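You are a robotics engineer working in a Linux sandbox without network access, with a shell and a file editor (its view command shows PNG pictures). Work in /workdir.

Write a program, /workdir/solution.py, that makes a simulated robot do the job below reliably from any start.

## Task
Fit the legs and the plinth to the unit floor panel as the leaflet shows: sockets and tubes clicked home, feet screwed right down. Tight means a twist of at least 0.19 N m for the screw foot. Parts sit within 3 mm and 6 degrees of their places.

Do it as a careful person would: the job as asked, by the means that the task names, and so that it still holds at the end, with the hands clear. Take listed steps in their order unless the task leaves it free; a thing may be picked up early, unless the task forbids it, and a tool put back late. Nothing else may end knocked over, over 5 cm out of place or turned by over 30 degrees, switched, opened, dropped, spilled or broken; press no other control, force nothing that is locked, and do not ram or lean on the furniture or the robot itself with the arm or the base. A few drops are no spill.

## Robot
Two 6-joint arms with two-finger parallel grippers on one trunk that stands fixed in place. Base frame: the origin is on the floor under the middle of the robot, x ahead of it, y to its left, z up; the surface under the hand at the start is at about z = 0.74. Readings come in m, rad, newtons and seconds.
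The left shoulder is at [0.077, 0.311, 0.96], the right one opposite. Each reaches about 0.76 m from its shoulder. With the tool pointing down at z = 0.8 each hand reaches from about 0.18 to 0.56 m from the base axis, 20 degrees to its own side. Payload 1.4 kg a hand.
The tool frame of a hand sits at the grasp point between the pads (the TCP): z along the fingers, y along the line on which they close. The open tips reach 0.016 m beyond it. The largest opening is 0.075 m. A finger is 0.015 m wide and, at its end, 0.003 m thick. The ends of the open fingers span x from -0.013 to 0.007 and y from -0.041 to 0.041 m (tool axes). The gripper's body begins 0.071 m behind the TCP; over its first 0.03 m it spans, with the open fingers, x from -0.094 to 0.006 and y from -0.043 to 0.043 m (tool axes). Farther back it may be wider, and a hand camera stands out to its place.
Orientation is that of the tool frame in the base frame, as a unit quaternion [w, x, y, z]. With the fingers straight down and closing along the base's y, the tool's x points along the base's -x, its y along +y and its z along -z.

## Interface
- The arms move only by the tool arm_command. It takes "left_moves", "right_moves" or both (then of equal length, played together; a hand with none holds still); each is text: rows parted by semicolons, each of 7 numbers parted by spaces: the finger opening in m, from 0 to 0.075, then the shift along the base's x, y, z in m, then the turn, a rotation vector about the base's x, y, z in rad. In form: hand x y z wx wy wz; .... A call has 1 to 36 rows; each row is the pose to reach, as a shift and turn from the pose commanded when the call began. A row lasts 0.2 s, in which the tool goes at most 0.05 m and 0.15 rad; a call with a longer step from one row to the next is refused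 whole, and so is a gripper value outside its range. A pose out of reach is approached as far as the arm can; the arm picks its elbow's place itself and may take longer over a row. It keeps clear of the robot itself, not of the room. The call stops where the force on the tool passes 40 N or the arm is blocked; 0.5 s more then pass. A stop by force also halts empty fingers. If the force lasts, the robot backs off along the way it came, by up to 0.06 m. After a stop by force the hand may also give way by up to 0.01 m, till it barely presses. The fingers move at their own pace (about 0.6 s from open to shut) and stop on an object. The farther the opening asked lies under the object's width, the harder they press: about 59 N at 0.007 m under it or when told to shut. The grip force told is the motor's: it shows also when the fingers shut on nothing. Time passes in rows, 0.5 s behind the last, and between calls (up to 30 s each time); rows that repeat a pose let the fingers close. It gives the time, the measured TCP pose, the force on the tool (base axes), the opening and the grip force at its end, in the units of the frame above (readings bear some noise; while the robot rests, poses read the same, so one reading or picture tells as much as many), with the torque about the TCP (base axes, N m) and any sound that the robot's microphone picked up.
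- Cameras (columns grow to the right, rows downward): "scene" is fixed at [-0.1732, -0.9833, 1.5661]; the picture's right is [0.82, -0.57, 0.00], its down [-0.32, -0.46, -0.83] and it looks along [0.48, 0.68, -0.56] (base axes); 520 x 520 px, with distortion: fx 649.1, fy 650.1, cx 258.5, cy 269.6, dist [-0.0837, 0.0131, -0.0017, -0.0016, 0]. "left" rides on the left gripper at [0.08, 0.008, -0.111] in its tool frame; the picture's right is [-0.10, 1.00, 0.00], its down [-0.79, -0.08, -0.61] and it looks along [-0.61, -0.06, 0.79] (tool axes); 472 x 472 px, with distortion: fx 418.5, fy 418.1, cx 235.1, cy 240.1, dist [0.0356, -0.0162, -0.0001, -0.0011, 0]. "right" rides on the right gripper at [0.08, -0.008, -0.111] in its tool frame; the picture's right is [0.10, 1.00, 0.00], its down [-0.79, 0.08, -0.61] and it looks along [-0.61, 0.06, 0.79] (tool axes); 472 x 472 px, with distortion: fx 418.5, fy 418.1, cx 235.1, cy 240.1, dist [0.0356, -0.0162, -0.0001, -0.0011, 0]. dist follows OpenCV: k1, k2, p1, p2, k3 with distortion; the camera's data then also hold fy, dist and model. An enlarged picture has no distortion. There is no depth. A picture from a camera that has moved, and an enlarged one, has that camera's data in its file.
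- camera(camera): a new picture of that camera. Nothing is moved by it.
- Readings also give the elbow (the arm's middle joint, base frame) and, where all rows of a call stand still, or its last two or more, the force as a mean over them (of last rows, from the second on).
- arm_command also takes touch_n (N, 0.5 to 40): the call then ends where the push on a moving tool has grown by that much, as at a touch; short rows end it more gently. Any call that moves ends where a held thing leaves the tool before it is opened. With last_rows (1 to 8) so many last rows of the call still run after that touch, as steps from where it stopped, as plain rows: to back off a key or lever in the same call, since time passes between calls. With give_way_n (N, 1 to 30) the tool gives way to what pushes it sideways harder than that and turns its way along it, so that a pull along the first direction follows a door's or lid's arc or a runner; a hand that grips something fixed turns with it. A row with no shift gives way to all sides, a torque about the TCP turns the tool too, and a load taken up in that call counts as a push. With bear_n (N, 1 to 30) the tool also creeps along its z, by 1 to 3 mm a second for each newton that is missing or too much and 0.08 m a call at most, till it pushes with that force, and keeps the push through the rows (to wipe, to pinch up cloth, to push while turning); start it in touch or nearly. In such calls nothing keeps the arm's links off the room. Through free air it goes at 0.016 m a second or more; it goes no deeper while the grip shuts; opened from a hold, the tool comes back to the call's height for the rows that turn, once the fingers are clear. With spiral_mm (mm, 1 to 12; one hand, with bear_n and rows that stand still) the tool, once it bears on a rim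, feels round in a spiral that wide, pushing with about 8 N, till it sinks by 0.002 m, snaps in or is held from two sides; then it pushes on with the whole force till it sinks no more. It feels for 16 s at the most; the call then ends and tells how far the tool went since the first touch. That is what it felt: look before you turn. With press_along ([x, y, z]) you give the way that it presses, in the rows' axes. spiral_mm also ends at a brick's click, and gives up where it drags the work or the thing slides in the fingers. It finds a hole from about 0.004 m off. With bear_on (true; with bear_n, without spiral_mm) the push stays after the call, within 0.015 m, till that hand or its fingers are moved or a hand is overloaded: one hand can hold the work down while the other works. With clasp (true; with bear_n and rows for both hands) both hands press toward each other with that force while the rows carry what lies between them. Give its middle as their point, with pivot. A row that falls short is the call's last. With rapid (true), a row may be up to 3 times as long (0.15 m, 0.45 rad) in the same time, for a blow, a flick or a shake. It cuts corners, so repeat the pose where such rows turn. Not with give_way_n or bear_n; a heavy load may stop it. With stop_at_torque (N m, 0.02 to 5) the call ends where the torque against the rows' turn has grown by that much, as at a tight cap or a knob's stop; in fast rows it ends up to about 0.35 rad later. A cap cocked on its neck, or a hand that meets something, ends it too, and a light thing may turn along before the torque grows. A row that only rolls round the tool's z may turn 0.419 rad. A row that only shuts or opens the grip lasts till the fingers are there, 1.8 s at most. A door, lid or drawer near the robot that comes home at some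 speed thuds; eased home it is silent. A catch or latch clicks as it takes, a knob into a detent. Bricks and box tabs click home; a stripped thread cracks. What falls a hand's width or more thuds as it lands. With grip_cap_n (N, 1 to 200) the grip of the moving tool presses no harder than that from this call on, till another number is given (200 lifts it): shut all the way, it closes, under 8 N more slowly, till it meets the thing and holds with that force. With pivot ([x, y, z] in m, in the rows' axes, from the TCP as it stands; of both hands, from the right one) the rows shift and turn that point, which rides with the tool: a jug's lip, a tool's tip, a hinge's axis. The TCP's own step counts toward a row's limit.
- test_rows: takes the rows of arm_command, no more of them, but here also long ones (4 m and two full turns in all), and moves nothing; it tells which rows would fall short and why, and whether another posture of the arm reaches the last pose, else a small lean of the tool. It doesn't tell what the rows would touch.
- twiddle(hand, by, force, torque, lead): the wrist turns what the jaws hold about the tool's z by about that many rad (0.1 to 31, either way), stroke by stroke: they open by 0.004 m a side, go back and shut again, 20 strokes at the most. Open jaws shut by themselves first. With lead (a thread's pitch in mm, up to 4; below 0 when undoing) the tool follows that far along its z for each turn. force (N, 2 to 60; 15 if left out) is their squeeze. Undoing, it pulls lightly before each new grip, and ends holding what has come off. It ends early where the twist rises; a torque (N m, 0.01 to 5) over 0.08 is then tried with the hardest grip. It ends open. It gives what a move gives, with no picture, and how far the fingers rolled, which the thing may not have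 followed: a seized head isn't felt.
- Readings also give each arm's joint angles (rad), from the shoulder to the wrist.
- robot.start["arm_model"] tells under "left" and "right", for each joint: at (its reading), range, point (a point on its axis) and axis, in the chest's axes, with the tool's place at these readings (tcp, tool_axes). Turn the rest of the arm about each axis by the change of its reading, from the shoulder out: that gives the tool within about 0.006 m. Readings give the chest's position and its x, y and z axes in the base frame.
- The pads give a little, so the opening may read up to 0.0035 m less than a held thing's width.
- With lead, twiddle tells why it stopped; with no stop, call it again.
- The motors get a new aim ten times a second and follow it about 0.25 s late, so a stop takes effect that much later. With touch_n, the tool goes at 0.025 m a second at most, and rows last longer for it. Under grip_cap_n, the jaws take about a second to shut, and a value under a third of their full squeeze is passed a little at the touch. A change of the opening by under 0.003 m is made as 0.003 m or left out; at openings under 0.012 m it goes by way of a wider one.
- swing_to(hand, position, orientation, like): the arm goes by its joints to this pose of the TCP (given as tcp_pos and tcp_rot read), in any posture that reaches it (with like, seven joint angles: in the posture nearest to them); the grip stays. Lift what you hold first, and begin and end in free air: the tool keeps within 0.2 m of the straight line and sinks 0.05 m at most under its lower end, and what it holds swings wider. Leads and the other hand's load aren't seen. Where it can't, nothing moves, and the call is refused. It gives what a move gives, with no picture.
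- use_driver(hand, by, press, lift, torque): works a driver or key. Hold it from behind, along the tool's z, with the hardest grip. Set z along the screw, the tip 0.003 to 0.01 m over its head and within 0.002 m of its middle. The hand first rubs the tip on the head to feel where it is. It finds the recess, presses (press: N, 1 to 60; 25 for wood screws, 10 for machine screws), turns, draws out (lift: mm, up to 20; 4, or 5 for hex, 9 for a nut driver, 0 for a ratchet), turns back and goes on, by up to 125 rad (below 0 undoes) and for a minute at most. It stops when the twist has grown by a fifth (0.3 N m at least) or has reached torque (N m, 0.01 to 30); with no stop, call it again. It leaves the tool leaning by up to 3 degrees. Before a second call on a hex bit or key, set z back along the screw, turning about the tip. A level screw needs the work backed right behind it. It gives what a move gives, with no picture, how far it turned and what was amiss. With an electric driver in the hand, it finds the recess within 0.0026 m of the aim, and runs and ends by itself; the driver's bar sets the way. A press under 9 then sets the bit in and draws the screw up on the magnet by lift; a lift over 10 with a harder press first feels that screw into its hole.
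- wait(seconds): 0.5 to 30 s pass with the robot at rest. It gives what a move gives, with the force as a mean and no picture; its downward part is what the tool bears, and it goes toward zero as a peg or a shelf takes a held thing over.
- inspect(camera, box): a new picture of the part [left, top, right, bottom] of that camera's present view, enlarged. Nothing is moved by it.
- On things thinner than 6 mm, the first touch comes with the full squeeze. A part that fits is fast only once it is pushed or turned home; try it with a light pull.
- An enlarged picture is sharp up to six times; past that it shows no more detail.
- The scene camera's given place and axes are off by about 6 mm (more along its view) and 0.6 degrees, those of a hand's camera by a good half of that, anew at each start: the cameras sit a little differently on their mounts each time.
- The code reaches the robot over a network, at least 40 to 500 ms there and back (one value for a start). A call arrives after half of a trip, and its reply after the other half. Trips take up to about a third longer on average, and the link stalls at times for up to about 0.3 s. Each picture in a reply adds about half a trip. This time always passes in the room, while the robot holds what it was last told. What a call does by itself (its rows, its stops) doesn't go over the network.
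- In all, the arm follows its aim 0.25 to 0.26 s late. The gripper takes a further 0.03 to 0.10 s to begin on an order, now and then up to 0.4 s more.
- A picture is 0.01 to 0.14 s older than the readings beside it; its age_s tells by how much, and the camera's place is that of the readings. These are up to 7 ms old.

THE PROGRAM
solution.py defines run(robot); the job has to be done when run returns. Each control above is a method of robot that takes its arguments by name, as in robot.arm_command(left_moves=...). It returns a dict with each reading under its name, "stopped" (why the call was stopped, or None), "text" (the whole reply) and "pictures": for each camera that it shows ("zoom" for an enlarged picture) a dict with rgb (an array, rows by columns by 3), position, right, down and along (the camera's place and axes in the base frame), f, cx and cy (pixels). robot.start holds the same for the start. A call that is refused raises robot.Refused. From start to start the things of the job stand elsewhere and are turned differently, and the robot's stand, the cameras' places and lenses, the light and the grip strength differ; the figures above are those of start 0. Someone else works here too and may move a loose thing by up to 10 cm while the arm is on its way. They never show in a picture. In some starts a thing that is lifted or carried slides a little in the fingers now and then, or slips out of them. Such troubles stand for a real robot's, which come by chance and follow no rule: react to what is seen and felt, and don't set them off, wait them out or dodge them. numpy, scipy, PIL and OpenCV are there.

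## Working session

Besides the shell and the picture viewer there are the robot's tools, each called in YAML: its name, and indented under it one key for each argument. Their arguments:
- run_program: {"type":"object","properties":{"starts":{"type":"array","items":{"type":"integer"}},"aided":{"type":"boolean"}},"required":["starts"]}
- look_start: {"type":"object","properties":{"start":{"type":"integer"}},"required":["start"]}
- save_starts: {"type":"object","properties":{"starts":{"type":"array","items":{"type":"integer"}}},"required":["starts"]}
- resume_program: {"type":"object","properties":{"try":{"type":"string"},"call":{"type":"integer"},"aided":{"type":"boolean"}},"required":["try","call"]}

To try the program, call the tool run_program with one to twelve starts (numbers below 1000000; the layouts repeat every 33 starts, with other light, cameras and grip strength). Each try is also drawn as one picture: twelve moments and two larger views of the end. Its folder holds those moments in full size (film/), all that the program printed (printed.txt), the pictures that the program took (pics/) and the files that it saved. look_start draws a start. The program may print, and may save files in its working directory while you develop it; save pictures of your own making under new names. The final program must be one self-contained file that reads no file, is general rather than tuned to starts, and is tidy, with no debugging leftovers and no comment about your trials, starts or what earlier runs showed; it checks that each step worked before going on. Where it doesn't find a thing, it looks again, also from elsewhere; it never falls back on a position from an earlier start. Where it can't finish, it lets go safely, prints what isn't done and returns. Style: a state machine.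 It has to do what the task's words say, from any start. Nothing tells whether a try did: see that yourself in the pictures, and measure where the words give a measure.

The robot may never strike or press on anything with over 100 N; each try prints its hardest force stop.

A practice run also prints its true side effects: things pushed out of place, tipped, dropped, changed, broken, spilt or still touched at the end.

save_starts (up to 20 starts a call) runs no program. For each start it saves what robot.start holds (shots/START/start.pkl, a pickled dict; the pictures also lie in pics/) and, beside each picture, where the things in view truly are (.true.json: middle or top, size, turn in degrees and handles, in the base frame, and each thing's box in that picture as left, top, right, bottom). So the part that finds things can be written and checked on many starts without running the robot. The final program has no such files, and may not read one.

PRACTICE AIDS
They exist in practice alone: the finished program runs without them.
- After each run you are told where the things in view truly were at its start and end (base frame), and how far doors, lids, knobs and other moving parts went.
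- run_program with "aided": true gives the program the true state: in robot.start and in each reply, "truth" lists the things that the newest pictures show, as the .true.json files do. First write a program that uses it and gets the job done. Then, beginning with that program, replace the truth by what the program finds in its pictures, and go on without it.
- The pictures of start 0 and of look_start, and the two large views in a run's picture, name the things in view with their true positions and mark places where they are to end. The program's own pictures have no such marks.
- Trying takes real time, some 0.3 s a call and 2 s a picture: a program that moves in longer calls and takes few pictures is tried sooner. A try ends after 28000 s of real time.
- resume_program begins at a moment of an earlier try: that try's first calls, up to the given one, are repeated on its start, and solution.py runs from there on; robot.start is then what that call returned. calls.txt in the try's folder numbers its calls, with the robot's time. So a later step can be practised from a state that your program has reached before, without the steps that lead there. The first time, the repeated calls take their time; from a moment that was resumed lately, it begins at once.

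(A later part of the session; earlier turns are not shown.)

run_program:
  starts: [99,100,101,102,103,104,105,106,107,108,109,110]
  aided: true

```text
start 99: the program ran to its end; ended at 295 s after 150 calls; force stops 0; side effects: none; picture: runs/067_start99/film.png
truly, at the start (base frame, m): unit floor panel middle [0.501, -0.015, 0.749], turned -88.0 degrees; plinth clip middle [0.542, 0.445, 0.748], turned -51.0 degrees; short navy plinth middle [0.702, -0.009, 0.805], turned -85.0 degrees; leg socket middle [0.483, 0.308, 0.768], turned -93.0 degrees; leg tube middle [0.37, 0.21, 0.756], turned 180.0 degrees; screw foot middle [0.657, 0.243, 0.76], turned 87.0 degrees; leg socket middle [0.472, -0.235, 0.768], turned -90.0 degrees; leg tube middle [0.346, -0.135, 0.756], turned -103.0 degrees; screw foot middle [0.539, -0.442, 0.76], turned -22.0 degrees; leg socket middle [0.479, 0.22, 0.768], turned -93.0 degrees; leg tube middle [0.369, 0.306, 0.756], turned -60.0 degrees; screw foot middle [0.35, 0.388, 0.76], turned -84.0 degrees; leg socket middle [0.472, -0.323, 0.768], turned -90.0 degrees; leg tube middle [0.352, -0.299, 0.756], turned -131.0 degrees; screw foot middle [0.651, -0.26, 0.76], turned -146.0 degrees; leg parts holder middle [0.516, -0.279, 0.751], turned -90.0 degrees
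truly, at the end (base frame, m): unit floor panel middle [0.501, -0.015, 0.749], turned -88.0 degrees; plinth clip middle [0.542, 0.445, 0.748], turned -51.0 degrees; plinth clip middle [0.399, -0.47, 0.748], turned 49.0 degrees; short navy plinth middle [0.691, -0.036, 0.774], turned -93.0 degrees; leg socket middle [0.483, 0.308, 0.768], turned -93.0 degrees; leg tube middle [0.37, 0.21, 0.756], turned 180.0 degrees; screw foot middle [0.657, 0.243, 0.76], turned 87.0 degrees; leg socket middle [0.472, -0.235, 0.768], turned -90.0 degrees; leg tube middle [0.346, -0.135, 0.756], turned -103.0 degrees; screw foot middle [0.539, -0.442, 0.76], turned -22.0 degrees; leg socket middle [0.479, 0.22, 0.768], turned -93.0 degrees; leg tube middle [0.369, 0.306, 0.756], turned -60.0 degrees; screw foot middle [0.35, 0.388, 0.76], turned -84.0 degrees; leg socket middle [0.472, -0.323, 0.768], turned -90.0 degrees; leg tube middle [0.352, -0.299, 0.756], turned -131.0 degrees; screw foot middle [0.651, -0.26, 0.76], turned -146.0 degrees
carry_plinth: a part slipped out of the left hand
recover: the plinth's end was not caught
recover: the plinth's end was not caught

start 100: the program ran to its end; ended at 307 s after 168 calls; force stops 0; side effects: leg plinth is still touched; picture: runs/067_start100/film.png
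truly, at the start (base frame, m): unit floor panel middle [0.5, -0.102, 0.749], turned -92.0 degrees; plinth clip middle [0.323, 0.295, 0.748], turned -148.0 degrees; plinth clip middle [0.468, -0.519, 0.748], turned -114.0 degrees; short navy plinth middle [0.678, -0.009, 0.805], turned -81.0 degrees; leg socket middle [0.495, 0.205, 0.768], turned -96.0 degrees; leg tube middle [0.358, 0.157, 0.756], turned 26.0 degrees; screw foot middle [0.583, 0.196, 0.766], turned -96.0 degrees; leg socket middle [0.553, -0.324, 0.768], turned -94.0 degrees; leg tube middle [0.384, -0.298, 0.79], turned -116.0 degrees; screw foot middle [0.307, -0.277, 0.76], turned -160.0 degrees; leg socket middle [0.486, 0.117, 0.768], turned -96.0 degrees; leg tube middle [0.449, 0.32, 0.756], turned -166.0 degrees; screw foot middle [0.573, 0.325, 0.76], turned -117.0 degrees; leg socket middle [0.546, -0.412, 0.768], turned -94.0 degrees; leg tube middle [0.428, -0.403, 0.756], turned 95.0 degrees; screw foot middle [0.626, -0.515, 0.76], turned -125.0 degrees
truly, at the end (base frame, m): unit floor panel middle [0.5, -0.102, 0.749], turned -92.0 degrees; plinth clip middle [0.323, 0.295, 0.748], turned -148.0 degrees; plinth clip middle [0.468, -0.519, 0.748], turned -114.0 degrees; short navy plinth middle [0.597, -0.106, 0.841], turned -92.0 degrees; leg socket middle [0.495, 0.205, 0.768], turned -96.0 degrees; leg tube middle [0.358, 0.157, 0.756], turned 26.0 degrees; screw foot middle [0.583, 0.196, 0.766], turned -96.0 degrees; leg socket middle [0.553, -0.323, 0.768], turned -92.0 degrees; leg tube middle [0.384, -0.298, 0.79], turned -116.0 degrees; screw foot middle [0.307, -0.277, 0.76], turned -160.0 degrees; leg socket middle [0.486, 0.117, 0.768], turned -96.0 degrees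; leg tube middle [0.449, 0.32, 0.756], turned -166.0 degrees; screw foot middle [0.573, 0.325, 0.76], turned -117.0 degrees; leg socket middle [0.546, -0.412, 0.768], turned -94.0 degrees; leg tube middle [0.428, -0.403, 0.756], turned 95.0 degrees; screw foot middle [0.626, -0.515, 0.76], turned -125.0 degrees
carry_plinth: a part slipped out of the right hand

start 101: the program ran to its end; ended at 339 s after 172 calls; force stops 0; side effects: leg plinth is still touched; picture: runs/067_start101/film.png
truly, at the start (base frame, m): unit floor panel middle [0.495, 0.05, 0.749], turned -90.0 degrees; plinth clip middle [0.492, -0.366, 0.748], turned -157.0 degrees; short navy plinth middle [0.692, 0.115, 0.805], turned -89.0 degrees; leg socket middle [0.475, 0.351, 0.768], turned -87.0 degrees; leg tube middle [0.357, 0.264, 0.756], turned 76.0 degrees; screw foot middle [0.708, 0.34, 0.76], turned 44.0 degrees; leg socket middle [0.481, -0.171, 0.768], turned -90.0 degrees; leg tube middle [0.379, -0.176, 0.756], turned 178.0 degrees; screw foot middle [0.306, 0.072, 0.76], turned -133.0 degrees; leg socket middle [0.48, 0.263, 0.768], turned -87.0 degrees; leg tube middle [0.386, 0.366, 0.79], turned -65.0 degrees; screw foot middle [0.46, 0.47, 0.76], turned -161.0 degrees; leg socket middle [0.481, -0.259, 0.768], turned -90.0 degrees; leg tube middle [0.386, -0.257, 0.756], turned -17.0 degrees; screw foot middle [0.654, -0.192, 0.76], turned -68.0 degrees; leg parts holder middle [0.521, 0.31, 0.751], turned -87.0 degrees
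truly, at the end (base frame, m): unit floor panel middle [0.495, 0.05, 0.749], turned -90.0 degrees; plinth clip middle [0.351, 0.493, 0.748], turned -27.0 degrees; plinth clip middle [0.492, -0.366, 0.748], turned -157.0 degrees; short navy plinth middle [0.589, 0.049, 0.839], turned -90.0 degrees; leg socket middle [0.475, 0.351, 0.768], turned -87.0 degrees; leg tube middle [0.357, 0.264, 0.756], turned 76.0 degrees; screw foot middle [0.708, 0.34, 0.76], turned 44.0 degrees; leg socket middle [0.481, -0.171, 0.768], turned -90.0 degrees; leg tube middle [0.379, -0.176, 0.756], turned 178.0 degrees; screw foot middle [0.306, 0.072, 0.76], turned -133.0 degrees; leg socket middle [0.48, 0.263, 0.768], turned -87.0 degrees; leg tube middle [0.386, 0.366, 0.79], turned -65.0 degrees; screw foot middle [0.46, 0.47, 0.76], turned -161.0 degrees; leg socket middle [0.481, -0.259, 0.768], turned -90.0 degrees; leg tube middle [0.386, -0.257, 0.756], turned -17.0 degrees; screw foot middle [0.654, -0.192, 0.76], turned -68.0 degrees
carry_plinth: a part slipped out of the left hand

start 102: the program ran to its end; ended at 432 s after 216 calls; force stops 0; side effects: leg plinth is still touched; picture: runs/067_start102/film.png
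truly, at the start (base frame, m): unit floor panel middle [0.424, -0.099, 0.749], turned -93.0 degrees; plinth clip middle [0.325, 0.371, 0.748], turned -79.0 degrees; plinth clip middle [0.357, -0.484, 0.748], turned 1.0 degrees; short navy plinth middle [0.652, -0.041, 0.805], turned -69.0 degrees; leg socket middle [0.431, 0.209, 0.768], turned -90.0 degrees; leg tube middle [0.319, 0.116, 0.756], turned 125.0 degrees; screw foot middle [0.55, 0.286, 0.76], turned -179.0 degrees; leg socket middle [0.431, -0.321, 0.768], turned -90.0 degrees; leg tube middle [0.308, -0.317, 0.756], turned 141.0 degrees; screw foot middle [0.615, -0.498, 0.76], turned 36.0 degrees; leg socket middle [0.431, 0.121, 0.768], turned -90.0 degrees; leg tube middle [0.318, 0.227, 0.756], turned 140.0 degrees; screw foot middle [0.413, 0.325, 0.76], turned 82.0 degrees; leg socket middle [0.454, -0.488, 0.758], turned 88.0 degrees; leg tube middle [0.324, -0.371, 0.756], turned 147.0 degrees; screw foot middle [0.673, -0.356, 0.76], turned -62.0 degrees
truly, at the end (base frame, m): unit floor panel middle [0.424, -0.099, 0.749], turned -93.0 degrees; plinth clip middle [0.357, -0.484, 0.748], turned 1.0 degrees; short navy plinth middle [0.52, -0.105, 0.84], turned -93.0 degrees; leg socket middle [0.431, 0.209, 0.768], turned -90.0 degrees; leg tube middle [0.319, 0.116, 0.756], turned 125.0 degrees; screw foot middle [0.55, 0.286, 0.76], turned -179.0 degrees; leg socket middle [0.432, -0.32, 0.768], turned -90.0 degrees; leg tube middle [0.308, -0.317, 0.756], turned 141.0 degrees; screw foot middle [0.615, -0.498, 0.76], turned 36.0 degrees; leg socket middle [0.431, 0.121, 0.768], turned -90.0 degrees; leg tube middle [0.318, 0.227, 0.756], turned 140.0 degrees; screw foot middle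 [0.413, 0.325, 0.76], turned 82.0 degrees; leg socket middle [0.454, -0.488, 0.758], turned 88.0 degrees; leg tube middle [0.324, -0.371, 0.756], turned 147.0 degrees; screw foot middle [0.673, -0.356, 0.76], turned -62.0 degrees; leg parts holder middle [0.476, -0.364, 0.751], turned -90.0 degrees
carry_plinth: a part slipped out of the right hand

start 103: the program ran to its end; ended at 331 s after 156 calls; force stops 0; side effects: leg plinth is still touched; picture: runs/067_start103/film.png
truly, at the start (base frame, m): unit floor panel middle [0.505, 0.037, 0.749], turned -90.0 degrees; plinth clip middle [0.34, 0.175, 0.748], turned 177.0 degrees; plinth clip middle [0.388, -0.404, 0.748], turned -138.0 degrees; short navy plinth middle [0.664, 0.025, 0.805], turned -90.0 degrees; leg socket middle [0.65, 0.392, 0.758], turned -177.0 degrees; leg tube middle [0.398, 0.244, 0.79], turned -79.0 degrees; screw foot middle [0.779, 0.306, 0.76], turned 58.0 degrees; leg socket middle [0.481, -0.171, 0.768], turned -90.0 degrees; leg tube middle [0.402, -0.206, 0.756], turned 102.0 degrees; screw foot middle [0.688, -0.198, 0.76], turned -15.0 degrees; leg socket middle [0.484, 0.263, 0.768], turned -87.0 degrees; leg tube middle [0.353, 0.339, 0.79], turned -94.0 degrees; screw foot middle [0.414, 0.454, 0.76], turned -121.0 degrees; leg socket middle [0.481, -0.259, 0.768], turned -90.0 degrees; leg tube middle [0.344, -0.317, 0.756], turned -142.0 degrees; screw foot middle [0.502, -0.359, 0.76], turned 116.0 degrees
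truly, at the end (base frame, m): unit floor panel middle [0.505, 0.037, 0.749], turned -90.0 degrees; plinth clip middle [0.34, 0.175, 0.748], turned 177.0 degrees; plinth clip middle [0.388, -0.404, 0.748], turned -138.0 degrees; short navy plinth middle [0.646, 0.031, 0.823], turned -109.0 degrees; leg socket middle [0.65, 0.392, 0.758], turned -177.0 degrees; leg tube middle [0.398, 0.244, 0.79], turned -79.0 degrees; screw foot middle [0.779, 0.306, 0.76], turned 58.0 degrees; leg socket middle [0.481, -0.171, 0.768], turned -90.0 degrees; leg tube middle [0.402, -0.206, 0.756], turned 102.0 degrees; screw foot middle [0.688, -0.198, 0.76], turned -15.0 degrees; leg socket middle [0.484, 0.263, 0.768], turned -87.0 degrees; leg tube middle [0.353, 0.339, 0.79], turned -94.0 degrees; screw foot middle [0.414, 0.454, 0.76], turned -121.0 degrees; leg socket middle [0.481, -0.259, 0.768], turned -90.0 degrees; leg tube middle [0.344, -0.317, 0.756], turned -142.0 degrees; screw foot middle [0.502, -0.359, 0.76], turned 116.0 degrees
carry_plinth: a part slipped out of the left hand
recover: a part slipped out of the left hand
recover: the plinth's end was not caught

start 104: the program ran to its end; ended at 288 s after 161 calls; force stops 0; side effects: leg plinth is still touched; picture: runs/067_start104/film.png
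truly, at the start (base frame, m): unit floor panel middle [0.403, -0.154, 0.749], turned -90.0 degrees; plinth clip middle [0.248, 0.172, 0.748], turned -165.0 degrees; plinth clip middle [0.343, -0.542, 0.748], turned 44.0 degrees; short navy plinth middle [0.584, -0.165, 0.805], turned -86.0 degrees; leg socket middle [0.411, 0.224, 0.758], turned -121.0 degrees; leg tube middle [0.27, 0.068, 0.756], turned -68.0 degrees; screw foot middle [0.581, 0.04, 0.76], turned -72.0 degrees; leg socket middle [0.374, -0.365, 0.768], turned -90.0 degrees; leg tube middle [0.241, -0.264, 0.756], turned -98.0 degrees; screw foot middle [0.57, -0.506, 0.76], turned -25.0 degrees; leg socket middle [0.384, 0.06, 0.768], turned -90.0 degrees; leg tube middle [0.311, 0.137, 0.756], turned -86.0 degrees; screw foot middle [0.472, 0.061, 0.766], turned -90.0 degrees; leg socket middle [0.373, -0.453, 0.768], turned -90.0 degrees; leg tube middle [0.252, -0.425, 0.79], turned -104.0 degrees; screw foot middle [0.583, -0.401, 0.76], turned -103.0 degrees
truly, at the end (base frame, m): unit floor panel middle [0.403, -0.154, 0.749], turned -91.0 degrees; plinth clip middle [0.248, 0.172, 0.748], turned -165.0 degrees; plinth clip middle [0.343, -0.542, 0.748], turned 44.0 degrees; short navy plinth middle [0.497, -0.152, 0.838], turned -91.0 degrees; leg socket middle [0.411, 0.224, 0.758], turned -121.0 degrees; leg tube middle [0.27, 0.068, 0.756], turned -68.0 degrees; screw foot middle [0.581, 0.04, 0.76], turned -72.0 degrees; leg socket middle [0.374, -0.365, 0.768], turned -90.0 degrees; leg tube middle [0.241, -0.264, 0.756], turned -98.0 degrees; leg socket middle [0.384, 0.06, 0.768], turned -90.0 degrees; leg tube middle [0.311, 0.137, 0.756], turned -86.0 degrees; screw foot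 middle [0.472, 0.061, 0.766], turned -90.0 degrees; leg socket middle [0.373, -0.453, 0.768], turned -90.0 degrees; leg tube middle [0.252, -0.425, 0.79], turned -104.0 degrees; screw foot middle [0.583, -0.401, 0.76], turned -103.0 degrees; leg parts holder middle [0.427, 0.104, 0.751], turned -90.0 degrees

start 105: the program ran to its end; ended at 287 s after 163 calls; force stops 0; side effects: leg plinth is still touched; picture: runs/067_start105/film.png
truly, at the start (base frame, m): unit floor panel middle [0.456, 0.017, 0.749], turned -90.0 degrees; plinth clip middle [0.281, 0.194, 0.748], turned 163.0 degrees; plinth clip middle [0.33, -0.443, 0.748], turned 165.0 degrees; short navy plinth middle [0.663, 0.012, 0.805], turned -97.0 degrees; leg socket middle [0.424, 0.307, 0.768], turned -89.0 degrees; leg tube middle [0.331, 0.233, 0.756], turned 89.0 degrees; screw foot middle [0.295, 0.408, 0.76], turned 85.0 degrees; leg socket middle [0.422, -0.199, 0.768], turned -88.0 degrees; leg tube middle [0.306, -0.144, 0.79], turned -96.0 degrees; screw foot middle [0.651, -0.219, 0.76], turned -12.0 degrees; leg socket middle [0.425, 0.219, 0.768], turned -89.0 degrees; leg tube middle [0.404, 0.424, 0.756], turned 153.0 degrees; screw foot middle [0.663, 0.298, 0.76], turned -39.0 degrees; leg socket middle [0.425, -0.287, 0.768], turned -88.0 degrees; leg tube middle [0.318, -0.274, 0.756], turned 115.0 degrees; screw foot middle [0.468, -0.372, 0.76], turned 5.0 degrees
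truly, at the end (base frame, m): unit floor panel middle [0.456, 0.017, 0.749], turned -90.0 degrees; plinth clip middle [0.281, 0.194, 0.748], turned 163.0 degrees; plinth clip middle [0.33, -0.443, 0.748], turned 165.0 degrees; short navy plinth middle [0.553, 0.017, 0.841], turned -91.0 degrees; leg socket middle [0.424, 0.307, 0.768], turned -89.0 degrees; leg tube middle [0.331, 0.233, 0.756], turned 89.0 degrees; screw foot middle [0.295, 0.408, 0.76], turned 85.0 degrees; leg socket middle [0.422, -0.199, 0.768], turned -88.0 degrees; leg tube middle [0.306, -0.144, 0.79], turned -96.0 degrees; screw foot middle [0.651, -0.219, 0.76], turned -12.0 degrees; leg socket middle [0.425, 0.219, 0.768], turned -89.0 degrees; leg tube middle [0.404, 0.424, 0.756], turned 153.0 degrees; screw foot middle [0.663, 0.298, 0.76], turned -39.0 degrees; leg socket middle [0.425, -0.287, 0.768], turned -88.0 degrees; leg tube middle [0.318, -0.274, 0.756], turned 115.0 degrees; screw foot middle [0.468, -0.372, 0.76], turned 5.0 degrees

start 106: the program ran to its end; ended at 262 s after 143 calls; force stops 0; side effects: leg plinth is still touched; picture: runs/067_start106/film.png
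truly, at the start (base frame, m): unit floor panel middle [0.445, 0.0, 0.749], turned -90.0 degrees; plinth clip middle [0.351, 0.474, 0.748], turned 56.0 degrees; plinth clip middle [0.445, -0.442, 0.748], turned 84.0 degrees; short navy plinth middle [0.641, -0.009, 0.805], turned -95.0 degrees; leg socket middle [0.374, 0.348, 0.759], turned 160.0 degrees; leg tube middle [0.269, 0.145, 0.756], turned 69.0 degrees; screw foot middle [0.511, 0.402, 0.76], turned 33.0 degrees; leg socket middle [0.436, -0.203, 0.768], turned -92.0 degrees; leg tube middle [0.276, -0.186, 0.756], turned -89.0 degrees; screw foot middle [0.624, -0.225, 0.76], turned 21.0 degrees; leg socket middle [0.375, 0.206, 0.768], turned -89.0 degrees; leg tube middle [0.289, 0.328, 0.756], turned 87.0 degrees; screw foot middle [0.646, 0.251, 0.76], turned 104.0 degrees; leg socket middle [0.433, -0.291, 0.768], turned -92.0 degrees; leg tube middle [0.328, -0.287, 0.756], turned -94.0 degrees; screw foot middle [0.358, -0.48, 0.76], turned -18.0 degrees
truly, at the end (base frame, m): unit floor panel middle [0.445, 0.0, 0.749], turned -90.0 degrees; plinth clip middle [0.351, 0.474, 0.748], turned 56.0 degrees; plinth clip middle [0.445, -0.442, 0.748], turned 84.0 degrees; short navy plinth middle [0.644, -0.015, 0.829], turned -83.0 degrees; leg socket middle [0.374, 0.348, 0.759], turned 160.0 degrees; leg tube middle [0.269, 0.145, 0.756], turned 69.0 degrees; screw foot middle [0.511, 0.402, 0.76], turned 33.0 degrees; leg socket middle [0.436, -0.203, 0.768], turned -92.0 degrees; leg tube middle [0.276, -0.186, 0.756], turned -89.0 degrees; screw foot middle [0.624, -0.225, 0.76], turned 21.0 degrees; leg socket middle [0.375, 0.206, 0.768], turned -89.0 degrees; leg tube middle [0.289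, 0.328, 0.756], turned 87.0 degrees; screw foot middle [0.646, 0.251, 0.76], turned 104.0 degrees; leg socket middle [0.433, -0.291, 0.768], turned -92.0 degrees; leg tube middle [0.328, -0.287, 0.756], turned -94.0 degrees; screw foot middle [0.358, -0.48, 0.76], turned -18.0 degrees
carry_plinth: a part slipped out of the right hand
recover: the plinth's end was not caught
recover: the plinth's end was not caught

start 107: the program ran to its end; ended at 339 s after 149 calls; force stops 0; side effects: leg plinth is still touched; picture: runs/067_start107/film.png
truly, at the start (base frame, m): unit floor panel middle [0.505, -0.099, 0.749], turned -89.0 degrees; plinth clip middle [0.694, 0.245, 0.748], turned -26.0 degrees; plinth clip middle [0.379, -0.534, 0.748], turned 26.0 degrees; short navy plinth middle [0.663, -0.1, 0.805], turned -90.0 degrees; leg socket middle [0.493, 0.216, 0.768], turned -89.0 degrees; leg tube middle [0.335, 0.124, 0.756], turned -33.0 degrees; leg socket middle [0.5, -0.321, 0.768], turned -94.0 degrees; leg tube middle [0.344, -0.186, 0.756], turned -98.0 degrees; screw foot middle [0.504, -0.548, 0.76], turned 28.0 degrees; leg socket middle [0.495, 0.128, 0.768], turned -89.0 degrees; leg tube middle [0.38, 0.225, 0.756], turned 139.0 degrees; screw foot middle [0.583, 0.353, 0.76], turned -72.0 degrees; leg socket middle [0.483, -0.473, 0.759], turned 95.0 degrees; leg tube middle [0.393, -0.446, 0.756], turned 1.0 degrees; screw foot middle [0.35, -0.368, 0.76], turned -3.0 degrees; leg parts holder middle [0.541, -0.367, 0.751], turned -94.0 degrees
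truly, at the end (base frame, m): unit floor panel middle [0.505, -0.099, 0.749], turned -89.0 degrees; plinth clip middle [0.694, 0.245, 0.748], turned -26.0 degrees; plinth clip middle [0.379, -0.534, 0.748], turned 26.0 degrees; short navy plinth middle [0.67, -0.102, 0.828], turned -101.0 degrees; leg socket middle [0.493, 0.216, 0.768], turned -89.0 degrees; leg tube middle [0.335, 0.124, 0.756], turned -33.0 degrees; leg socket middle [0.5, -0.321, 0.768], turned -94.0 degrees; leg tube middle [0.344, -0.186, 0.756], turned -98.0 degrees; screw foot middle [0.504, -0.548, 0.76], turned 28.0 degrees; leg socket middle [0.495, 0.128, 0.768], turned -89.0 degrees; leg tube middle [0.38, 0.225, 0.756], turned 139.0 degrees; screw foot middle [0.583, 0.353, 0.76], turned -72.0 degrees; leg socket middle [0.483, -0.473, 0.759], turned 95.0 degrees; leg tube middle [0.393, -0.446, 0.756], turned 1.0 degrees; screw foot middle [0.35, -0.368, 0.76], turned -3.0 degrees; plinth holder middle [0.684, -0.102, 0.754], turned -99.0 degrees
carry_plinth: a part slipped out of the left hand
recover: the plinth's end was not caught
recover: the plinth's end was not caught

start 108: the program ran to its end; ended at 288 s after 161 calls; force stops 0; side effects: leg plinth is still touched; picture: runs/067_start108/film.png
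truly, at the start (base frame, m): unit floor panel middle [0.458, -0.145, 0.749], turned -89.0 degrees; plinth clip middle [0.304, 0.252, 0.748], turned -4.0 degrees; plinth clip middle [0.543, -0.571, 0.748], turned 62.0 degrees; short navy plinth middle [0.635, -0.132, 0.805], turned -99.0 degrees; leg socket middle [0.422, 0.163, 0.768], turned -94.0 degrees; leg tube middle [0.279, -0.028, 0.756], turned 109.0 degrees; screw foot middle [0.396, 0.289, 0.76], turned 140.0 degrees; leg socket middle [0.384, -0.357, 0.76], turned 72.0 degrees; leg tube middle [0.321, -0.447, 0.756], turned -41.0 degrees; screw foot middle [0.634, -0.491, 0.76], turned 19.0 degrees; leg socket middle [0.416, 0.075, 0.768], turned -94.0 degrees; leg tube middle [0.308, 0.118, 0.79], turned -113.0 degrees; screw foot middle [0.523, 0.254, 0.76], turned -104.0 degrees; leg socket middle [0.446, -0.451, 0.768], turned -84.0 degrees; leg tube middle [0.288, -0.576, 0.756], turned 22.0 degrees; screw foot middle [0.631, -0.385, 0.76], turned -121.0 degrees
truly, at the end (base frame, m): unit floor panel middle [0.458, -0.145, 0.749], turned -89.0 degrees; plinth clip middle [0.304, 0.252, 0.748], turned -4.0 degrees; plinth clip middle [0.543, -0.571, 0.748], turned 62.0 degrees; short navy plinth middle [0.554, -0.145, 0.841], turned -90.0 degrees; leg socket middle [0.422, 0.163, 0.768], turned -94.0 degrees; leg tube middle [0.279, -0.028, 0.756], turned 109.0 degrees; screw foot middle [0.396, 0.289, 0.76], turned 140.0 degrees; leg socket middle [0.384, -0.357, 0.76], turned 72.0 degrees; leg tube middle [0.321, -0.447, 0.756], turned -41.0 degrees; screw foot middle [0.634, -0.491, 0.76], turned 19.0 degrees; leg socket middle [0.416, 0.075, 0.768], turned -94.0 degrees; leg tube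 middle [0.308, 0.118, 0.79], turned -113.0 degrees; screw foot middle [0.523, 0.254, 0.76], turned -104.0 degrees; leg socket middle [0.446, -0.451, 0.768], turned -84.0 degrees; leg tube middle [0.288, -0.576, 0.756], turned 22.0 degrees; screw foot middle [0.631, -0.385, 0.76], turned -121.0 degrees

start 109: the program ran to its end; ended at 305 s after 175 calls; force stops 0; side effects: leg plinth is still touched; picture: runs/067_start109/film.png
truly, at the start (base frame, m): unit floor panel middle [0.414, -0.04, 0.749], turned -92.0 degrees; plinth clip middle [0.348, 0.363, 0.748], turned 85.0 degrees; plinth clip middle [0.394, -0.509, 0.748], turned -60.0 degrees; short navy plinth middle [0.654, -0.02, 0.805], turned -106.0 degrees; leg socket middle [0.463, 0.319, 0.759], turned 52.0 degrees; leg tube middle [0.307, 0.171, 0.756], turned 2.0 degrees; screw foot middle [0.689, 0.218, 0.76], turned -139.0 degrees; leg socket middle [0.405, -0.303, 0.768], turned -82.0 degrees; leg tube middle [0.276, -0.241, 0.756], turned -167.0 degrees; screw foot middle [0.567, -0.478, 0.76], turned 93.0 degrees; leg socket middle [0.431, 0.171, 0.768], turned -90.0 degrees; leg tube middle [0.342, 0.267, 0.756], turned -116.0 degrees; screw foot middle [0.519, 0.171, 0.766], turned -90.0 degrees; leg socket middle [0.417, -0.391, 0.768], turned -82.0 degrees; leg tube middle [0.265, -0.351, 0.756], turned 130.0 degrees; screw foot middle [0.673, -0.228, 0.76], turned -155.0 degrees
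truly, at the end (base frame, m): unit floor panel middle [0.414, -0.04, 0.749], turned -92.0 degrees; plinth clip middle [0.348, 0.363, 0.748], turned 85.0 degrees; plinth clip middle [0.394, -0.509, 0.748], turned -60.0 degrees; short navy plinth middle [0.509, -0.043, 0.84], turned -91.0 degrees; leg socket middle [0.463, 0.319, 0.759], turned 52.0 degrees; leg tube middle [0.307, 0.171, 0.756], turned 2.0 degrees; screw foot middle [0.689, 0.218, 0.76], turned -139.0 degrees; leg socket middle [0.405, -0.303, 0.768], turned -82.0 degrees; leg tube middle [0.276, -0.241, 0.756], turned -167.0 degrees; screw foot middle [0.567, -0.478, 0.76], turned 93.0 degrees; leg socket middle [0.431, 0.171, 0.768], turned -90.0 degrees; leg tube middle [0.342, 0.267, 0.756], turned -116.0 degrees; screw foot middle [0.519, 0.171, 0.766], turned -90.0 degrees; leg socket middle [0.417, -0.391, 0.768], turned -82.0 degrees; leg tube middle [0.265, -0.351, 0.756], turned 130.0 degrees; screw foot middle [0.673, -0.228, 0.76], turned -155.0 degrees
carry_plinth: a part slipped out of the left hand
recover: the plinth's end was not caught

start 110: the program ran to its end; ended at 339 s after 171 calls; force stops 0; side effects: leg plinth is still touched; picture: runs/067_start110/film.png
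truly, at the start (base frame, m): unit floor panel middle [0.407, -0.161, 0.749], turned -91.0 degrees; plinth clip middle [0.331, 0.275, 0.748], turned -173.0 degrees; plinth clip middle [0.261, -0.587, 0.748], turned 156.0 degrees; short navy plinth middle [0.646, -0.17, 0.805], turned -90.0 degrees; leg socket middle [0.457, 0.29, 0.758], turned -60.0 degrees; leg tube middle [0.291, 0.067, 0.79], turned -104.0 degrees; screw foot middle [0.361, 0.151, 0.76], turned -46.0 degrees; leg socket middle [0.431, -0.371, 0.768], turned -90.0 degrees; leg tube middle [0.352, -0.397, 0.79], turned -96.0 degrees; screw foot middle [0.588, -0.357, 0.76], turned 19.0 degrees; leg socket middle [0.431, 0.071, 0.768], turned -90.0 degrees; leg tube middle [0.297, 0.169, 0.756], turned 139.0 degrees; screw foot middle [0.623, 0.068, 0.76], turned 124.0 degrees; leg tube middle [0.289, -0.418, 0.756], turned -66.0 degrees; screw foot middle [0.663, -0.513, 0.76], turned -165.0 degrees; leg parts holder middle [0.475, 0.115, 0.751], turned -90.0 degrees
truly, at the end (base frame, m): unit floor panel middle [0.407, -0.161, 0.749], turned -91.0 degrees; plinth clip middle [0.331, 0.275, 0.748], turned -173.0 degrees; plinth clip middle [0.261, -0.587, 0.748], turned 156.0 degrees; short navy plinth middle [0.504, -0.162, 0.842], turned -91.0 degrees; leg socket middle [0.457, 0.29, 0.758], turned -60.0 degrees; leg tube middle [0.291, 0.067, 0.79], turned -104.0 degrees; screw foot middle [0.361, 0.151, 0.76], turned -46.0 degrees; leg socket middle [0.431, -0.371, 0.768], turned -90.0 degrees; leg tube middle [0.352, -0.397, 0.79], turned -96.0 degrees; screw foot middle [0.588, -0.357, 0.76], turned 19.0 degrees; leg socket middle [0.431, 0.071, 0.768], turned -90.0 degrees; leg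 tube middle [0.297, 0.169, 0.756], turned 139.0 degrees; screw foot middle [0.623, 0.068, 0.76], turned 124.0 degrees; leg socket middle [0.351, -0.589, 0.758], turned 156.0 degrees; leg tube middle [0.289, -0.418, 0.756], turned -66.0 degrees; screw foot middle [0.663, -0.513, 0.76], turned -165.0 degrees
carry_plinth: a part slipped out of the right hand
```

```bash
cd /workdir; for s in 099 103 106 107 109; do s=${s#0}; echo "== $s"; sed -n '/CARRY/,$p' runs/067_start$s/trace.txt | grep -v "carried\|settle" | cut -c1-170 | head -42; done
```

```text
== 99
[119 231s] CARRY right x0.14 h0.079 t60 m40>25 blind0.2 | left x-0.15 h0.087 t64 m25>25 blind0.2 cost 8.4 z0.79 final
[122 241s]   board right [-1.  4. -3.  2. 21. -1.] 154 0.6000
[124 247s]   board left [ 1. -1. -0.  5. 15.  6.] 151 0.6500
[129 258s]   shut [(0.0433, 0.0344, array([  4.,   1.,   4.,   0., -18.,  -1.])), (0.0258, 0.026, array([ 1., -1.,  2., -3.,  0.,  1.]))]
[130 260s]   clasped [(0.0424, array([  5.,   7.,   9.,  16., -34.,  12.])), (0.0262, array([  1.,  -6.,   2.,  -5.,  -5., -11.]))]
[133 263s]   TRUE short navy plinth [ 3.8  2.4 -1.2] yaw 2 tilt 0 panel [0.501, -0.015] -88.0000
[139 276s] INJECT left loss 5 6
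[140 278s]   ! arm_command stopped in row 1 (right hand): the held thing left the tool; the commanded pose is now the measured one | stopped in row 1 (right hand): the he
[143 282s]   TRUE short navy plinth [  40.5   82.3 -110.5] yaw -5 tilt 71 panel [0.501, -0.015] -88.0000
[144 284s] SETBACK carry_plinth a part slipped out of the left hand 
[147 288s]   slid? [ -6.  -9.  12.  15. -16.   1.] 52 52 0.2900 near 51 51 0.3100
[147 288s]   board left [ -6. -10.   6.   4.  -8.   4.] 51 0.3100
[147 288s]   slid? [-2. 30. 14. 14. -6. 11.] 55 55 0.3300 near 41 41 0.2500
[147 288s]   board left [ 4. -3.  7. -3. -8. -5.] 41 0.2500
[147 288s]   slid? [   6.  -19.   39. -139.   12.   58.] 34 34 0.1600 near 17 17 0.1100
[147 288s]   board left [-0.  1. -2.  4.  4.  4.] 17 0.1100
[147 288s] SETBACK recover the plinth's end was not caught 
[150 294s]   slid? [  2.  10.  -5. 122.  26.  12.] 39 39 0.2200 near 30 30 0.2300
[150 294s]   board left [ 1.  2. -6. -1.  2.  4.] 30 0.2300
[150 294s]   slid? [  3.  15.  -4. 121.  30.  10.] 50 50 0.2900 near 48 48 0.3100
[150 294s]   board left [  6.   0.   8.   4. -14.  -5.] 48 0.3100
[150 294s]   slid? [  4.  12.  -4. 128.   5.  27.] 27 27 0.1500 near 10 10 0.0700
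[150 294s]   board left [-1.  0. -0.  2. -2. -4.] 10 0.0700
[150 294s] SETBACK recover the plinth's end was not caught 
[150 294s] RESULT recover
[150 294s] cpu 30.0820
== 103
[118 246s] CARRY right x0.15 h0.077 t64 m20>20 blind0.2 | left x-0.15 h0.069 t60 m20>20 blind0.2 cost 4.0 z0.79 final
[121 257s]   board right [-2.  1. -1. -6. 19.  1.] 146 0.6400
[123 263s]   board left [ -1.  -5.  -2.   2.  16. -11.] 155 0.6800
[132 281s]   shut [(0.0238, 0.0238, array([ 0.,  0.,  0.,  2., -7.,  3.])), (0.0238, 0.0238, array([  0.,  -2.,  -3.,   2.,  -2., -13.]))]
[133 283s]   clasped [(0.0238, array([ 0.,  0., -0.,  2., -7.,  3.])), (0.0238, array([  0.,  -2.,  -2.,   2.,  -4., -13.]))]
[135 284s]   TRUE short navy plinth [3.1 1.  1.7] yaw 0 tilt 0 panel [0.505, 0.037] -90.0000
[138 292s] INJECT left loss 2 4
[139 295s]   ! arm_command None | left hand out of reach, approached as far as the arm can: row 1 (row 1: the arm can't take that pose from this posture; short by 0.0 m a
[142 299s]   TRUE short navy plinth [ 16.1   4.1 -45. ] yaw -3 tilt 12 panel [0.505, 0.037] -90.0000
[143 301s] SETBACK carry_plinth a part slipped out of the left hand 
[145 304s]   ! arm_command None | left hand out of reach, approached as far as the arm can: row 1 (row 1: the arm can't take that pose from this posture; short by 0.01 m 
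[146 304s]   slid? [ -3.   3. -12. -75.  54. -59.] 74 74 0.8100 near 45 45 0.4500
[146 304s]   board left [ -3.   3. -12. -75.  54. -59.] 74 0.8100
[146 304s]   slid? [  -2.   -4.  -18. -117.   -6.    3.] 48 48 0.5600 near 42 42 0.5000
[146 304s]   board left [-1.  1. -7. -1.  1. -6.] 42 0.5000
[146 304s]   slid? [-11.  -2. -16. -97.  73. -14.] 81 81 0.8400 near 37 37 0.3400
[146 304s]   board left [-11.  -2. -16. -97.  73. -14.] 81 0.8400
[151 321s]   shut [(0.0213, 0.0238, array([ 5.,  7.,  3., 23.,  3., 24.]))]
[152 323s]   clasped [(0.0182, array([  10.,   12.,   -1., -162.,  -13.,  -41.]))]
[153 326s]   ! arm_command stopped in row 4 (left hand): the held thing left the tool; the commanded pose is now the measured one | stopped in row 4 (left hand): the held
[153 326s] SETBACK recover a part slipped out of the left hand 
[156 330s]   slid? [  2.   7.   2. 103. -47.  14.] 50 50 0.2200 near 42 42 0.2000
[156 330s]   board left [ -8.   1.   6.   3.  -4. -13.] 42 0.2000
[156 330s]   slid? [  -4.  -10.   38. -129.   17.  -18.] 53 53 0.2400 near 36 36 0.1700
[156 330s]   board left [  2.   1.   5.   4.   0. -15.] 36 0.1700
[156 330s]   slid? [ -0.  11.   3. 116. -16.  -3.] 65 65 0.2900 near 33 33 0.1500
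[156 330s]   board left [-0. -1.  0.  1. -5.  1.] 33 0.1500
[156 330s] SETBACK recover the plinth's end was not caught 
[156 330s] RESULT recover
[156 330s] cpu 32.0750
== 106
[118 213s] CARRY right x0.15 h0.069 t60 m10>10 blind0.0 | left x-0.15 h0.079 t60 m25>25 blind0.2 cost 3.5 z0.79 final
[121 222s]   board right [ 7.  4.  1. -2.  5.  3.] 168 0.6800
[123 228s]   board left [-4. -2. -0.  2.  7. -2.] 163 0.6800
[127 237s]   shut [(0.0194, 0.0197, array([-0., -0., -0.,  1.,  3., -4.])), (0.0255, 0.026, array([  3.,   0.,   1.,   1., -11.,   6.]))]
[128 238s]   clasped [(0.0194, array([-1.,  0., -1., -0.,  3., -3.])), (0.0255, array([  3.,   1.,   1.,   2., -10.,   8.]))]
[130 239s]   TRUE short navy plinth [ 0.9 -1.4  3.4] yaw -6 tilt 1 panel [0.445, 0.0] -90.0000
[132 244s] INJECT right loss 1 6
[136 250s]   TRUE short navy plinth [  1.   16.9 -51.6] yaw 6 tilt 12 panel [0.445, 0.0] -90.0000
[137 251s] SETBACK carry_plinth a part slipped out of the right hand 
[140 254s]   slid? [ -0.  20.  -1.  59.  56. -20.] 48 48 0.2200 near 40 40 0.1900
[140 254s]   board right [  6. -10.   1.  -1.   6.   2.] 40 0.1900
[140 254s]   slid? [  2. -10.  -2.   4.  51. -77.] 49 49 0.2200 near 30 30 0.1600
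[140 254s]   board right [ 7. -1. -4.  0. -7.  6.] 30 0.1600
[140 254s]   slid? [ 10.  11. -13.  84. -25.  -3.] 51 51 0.2900 near 49 49 0.2200
[140 254s]   board right [  4.  -1.   2. -21.   3.  13.] 49 0.2200
[140 254s] SETBACK recover the plinth's end was not caught 
[143 262s]   slid? [  5.  15.  30. 137. -78. -33.] 50 50 0.2000 near 27 27 0.1100
[143 262s]   board right [ -2.  -2.  -1.  -4. -19. -11.] 27 0.1100
[143 262s]   slid? [  4.   8.  -9. -30.  31. -60.] 36 36 0.1600 near 19 19 0.1000
[143 262s]   board right [  1.   2.  -2.  -4. -12. -14.] 19 0.1000
[143 262s]   slid? [ 12.  -1.  -8.  98. -11. -53.] 63 55 0.3300 near 47 47 0.2000
[143 262s]   board right [ 11. -10.  -3.  11.   3.  -8.] 47 0.2000
[143 262s] SETBACK recover the plinth's end was not caught 
[143 262s] RESULT recover
[143 262s] cpu 36.9233
== 107
[119 272s] CARRY right x0.15 h0.069 t60 m25>25 blind0.2 | left x-0.15 h0.077 t64 m20>20 blind0.2 cost 4.3 z0.79 final
[122 282s]   board right [-1.  3. -1. -2. 19. -4.] 152 0.6300
[124 289s]   board left [-3.  1. -4.  3. 24.  4.] 157 0.7200
[133 308s]   shut [(0.0255, 0.026, array([  0.,   1.,   1.,   3., -12.,   4.])), (0.0232, 0.0238, array([ 1., -2.,  4., -2., -3., -4.]))]
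[134 309s]   clasped [(0.0255, array([  0.,   0.,   2.,   2., -13.,   3.])), (0.0232, array([ 2., -1.,  3., -1., -1., -2.]))]
[136 311s]   TRUE short navy plinth [-0.1  1.2  0.8] yaw -2 tilt 0 panel [0.505, -0.099] -89.0000
[138 317s] INJECT left loss 1 4
[142 323s]   TRUE short navy plinth [ 10.2  24.8 -57.9] yaw -11 tilt 11 panel [0.505, -0.099] -89.0000
[143 326s] SETBACK carry_plinth a part slipped out of the left hand 
[146 330s]   slid? [  3.   3.   3.  80.  -3. -12.] 57 57 0.2600 near 41 41 0.2300
[146 330s]   board left [ 0.  4.  3.  5.  0. -6.] 41 0.2300
[146 330s]   slid? [ -4.  -7.  16. -13.  54.  -9.] 52 52 0.2400 near 39 39 0.2100
[146 330s]   board left [ 1.  1.  3.  5. -3. -5.] 39 0.2100
[146 330s]   slid? [-1.  0. -1. 56. 13.  1.] 63 63 0.3100 near 56 56 0.2900
[146 330s]   board left [-1. -6. -2. 29. 12. -9.] 56 0.2900
[146 330s] SETBACK recover the plinth's end was not caught 
[149 339s]   slid? [  3.   9.  -3.  47. -16.  -9.] 59 59 0.3000 near 57 57 0.3000
[149 339s]   board left [  2.   1.  -3.  24.   1. -19.] 57 0.3000
[149 339s]   slid? [  -3.  -17.   29. -115.   23.    6.] 57 57 0.2600 near 47 47 0.2300
[149 339s]   board left [  0.  -5.   7. -13.  12. -17.] 47 0.2300
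[149 339s]   slid? [  -2.  -16.  -16. -106.   49.  -21.] 78 78 0.5800 near 62 62 0.3400
[149 339s]   board left [-4.  2. -8. -6. 17. 11.] 62 0.3400
[149 339s] SETBACK recover the plinth's end was not caught 
[149 339s] RESULT recover
[149 339s] cpu 31.9707
== 109
[118 208s] CARRY right x0.15 h0.074 t44 m5>5 blind0.0 | left x-0.14 h0.100 t72 m40>30 blind0.3 cost 7.4 z0.79 final
[121 218s]   board right [-3. -6.  1. -4. 11. -2.] 145 0.8000
[123 224s]   board left [-3. -7. -2.  4. 17. -1.] 114 0.8300
[128 234s]   shut [(0.0171, 0.0178, array([ 1.,  1.,  0.,  0., -4.,  5.])), (0.0416, 0.0344, array([ 1., -1.,  1., -1., -3.,  8.]))]
[129 235s]   clasped [(0.0168, array([-1.,  3.,  1.,  9.,  2., 10.])), (0.0423, array([ -2., -11.,   1.,  -4.,  -1.,  -8.]))]
[132 238s]   TRUE short navy plinth [-2.   3.8  2.1] yaw -13 tilt 2 panel [0.414, -0.04] -92.0000
[140 253s] INJECT left slide 7 8
[141 255s]   ! arm_command None | left hand out of reach, approached as far as the arm can: row 1 (row 1: the arm can't take that pose from this posture; short by 0.0 m a
[143 258s]   TRUE short navy plinth [  4.1   3.4 -16. ] yaw -1 tilt 8 panel [0.414, -0.04] -92.0000
[144 259s] SETBACK carry_plinth a part slipped out of the left hand 
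[147 263s]   slid? [  1.   2. -12. -69.  11. -13.] 30 30 0.6000 near 19 19 0.2700
[147 263s]   board left [-1. -0.  1. 11. -1. 17.] 19 0.2700
[147 263s]   slid? [   5.   -9.   39. -141.  -68.    6.] 28 28 0.2000 near 17 17 0.2600
[147 263s]   board left [ 1.  0.  0. 10. -1.  8.] 17 0.2600
[147 263s]   slid? [ -5. -12. -12. -78.  24.  22.] 39 39 0.7100 near 20 20 0.3100
[147 263s]   board left [ -9.  -0.  -2. -10.   8.   1.] 20 0.3100
[147 263s] SETBACK recover the plinth's end was not caught 
[150 270s]   slid? [ -1. -11. -11. -77.  22.  -3.] 60 60 0.7400 near 49 49 0.5100
[150 270s]   board left [-1. -1. -5. -1. 14. -5.] 49 0.5100
[150 270s]   slid? [ 3.  5.  2. 25. -3. -8.] 42 42 0.4000 near 39 39 0.4100
[150 270s]   board left [  3.   1.   1.   7.  -4. -10.] 39 0.4100
[150 270s]   slid? [ -8. -12. -13. -91.  55.   5.] 47 47 0.5900 near 28 28 0.2900
[150 270s]   board left [-6.  3. -4. -3. -1. -7.] 28 0.2900
[152 280s]   shut [(0.0287, 0.0285, array([ 1., -2.,  0., -3.,  1., -1.]))]
[153 281s]   clasped [(0.0276, array([ -1.,  -4.,   1., -82.,   0., -27.]))]
[154 283s] RESULT hang_plinth
[156 285s]   slid? [  2.  -6. -12. -46.  -5.  12.] 139 139 0.7900 near 100 100 0.4600
[156 285s]   board left [  2.  -6. -12. -46.  -5.  12.] 139 0.7900
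[157 285s]   board right [ -2.  -4.  -6. -20.  -2.  14.] 114 0.9700
[157 285s]   leg 0 [ 9.9  5.4 -0.6  4.1  9.4  0.1] 22 0.2300
[157 285s]   leg 1 [-0.2 -0.  -0.   0.  -0.1 -0. ] 2 0.0200
[157 285s]   eyes [0. 0. 0. 0. 0.] [2. 5. 5. 5. 5.] pins off [[4.9, 12.8, -1.6], [4.6, 13.5, 9.4]]
[158 285s]   TRUE short navy plinth [ 4.2 13.9 22. ] yaw 1 tilt 2 panel [0.414, -0.04] -92.0000
[161 291s]   board left [ 1. -4. -1. 11. 11.  9.] 119 0.7100
[162 291s]   board right [-2.  1. -0. 15.  6. 13.] 114 0.9000
[162 291s]   leg 0 [11.   8.8  7.3  4.3 -2.9  0. ] 22 0.2600
[162 291s]   leg 1 [-0.3 -0.1  0.  -0.   0.1  0. ] 2 0.0200
[162 291s]   eyes [0. 0. 0. 0. 0.] [2. 5. 5. 5. 5.] pins off [[1.8, 14.2, 10.5], [1.8, 13.0, 11.3]]
[163 291s]   TRUE short navy plinth [ 1.2 14.8 28. ] yaw 1 tilt 0 panel [0.414, -0.04] -92.0000
[164 291s]   TRUE short navy plinth [-0.5  0.9  3.5] yaw 1 tilt 0 panel [0.414, -0.04] -92.0000
[169 298s]   board left [ 2. -2. -1.  7. -5.  8.] 99 0.8100
[170 298s]   board right [ -1.   2.  -1.  -3. -15.  18.] 112 0.8900
```

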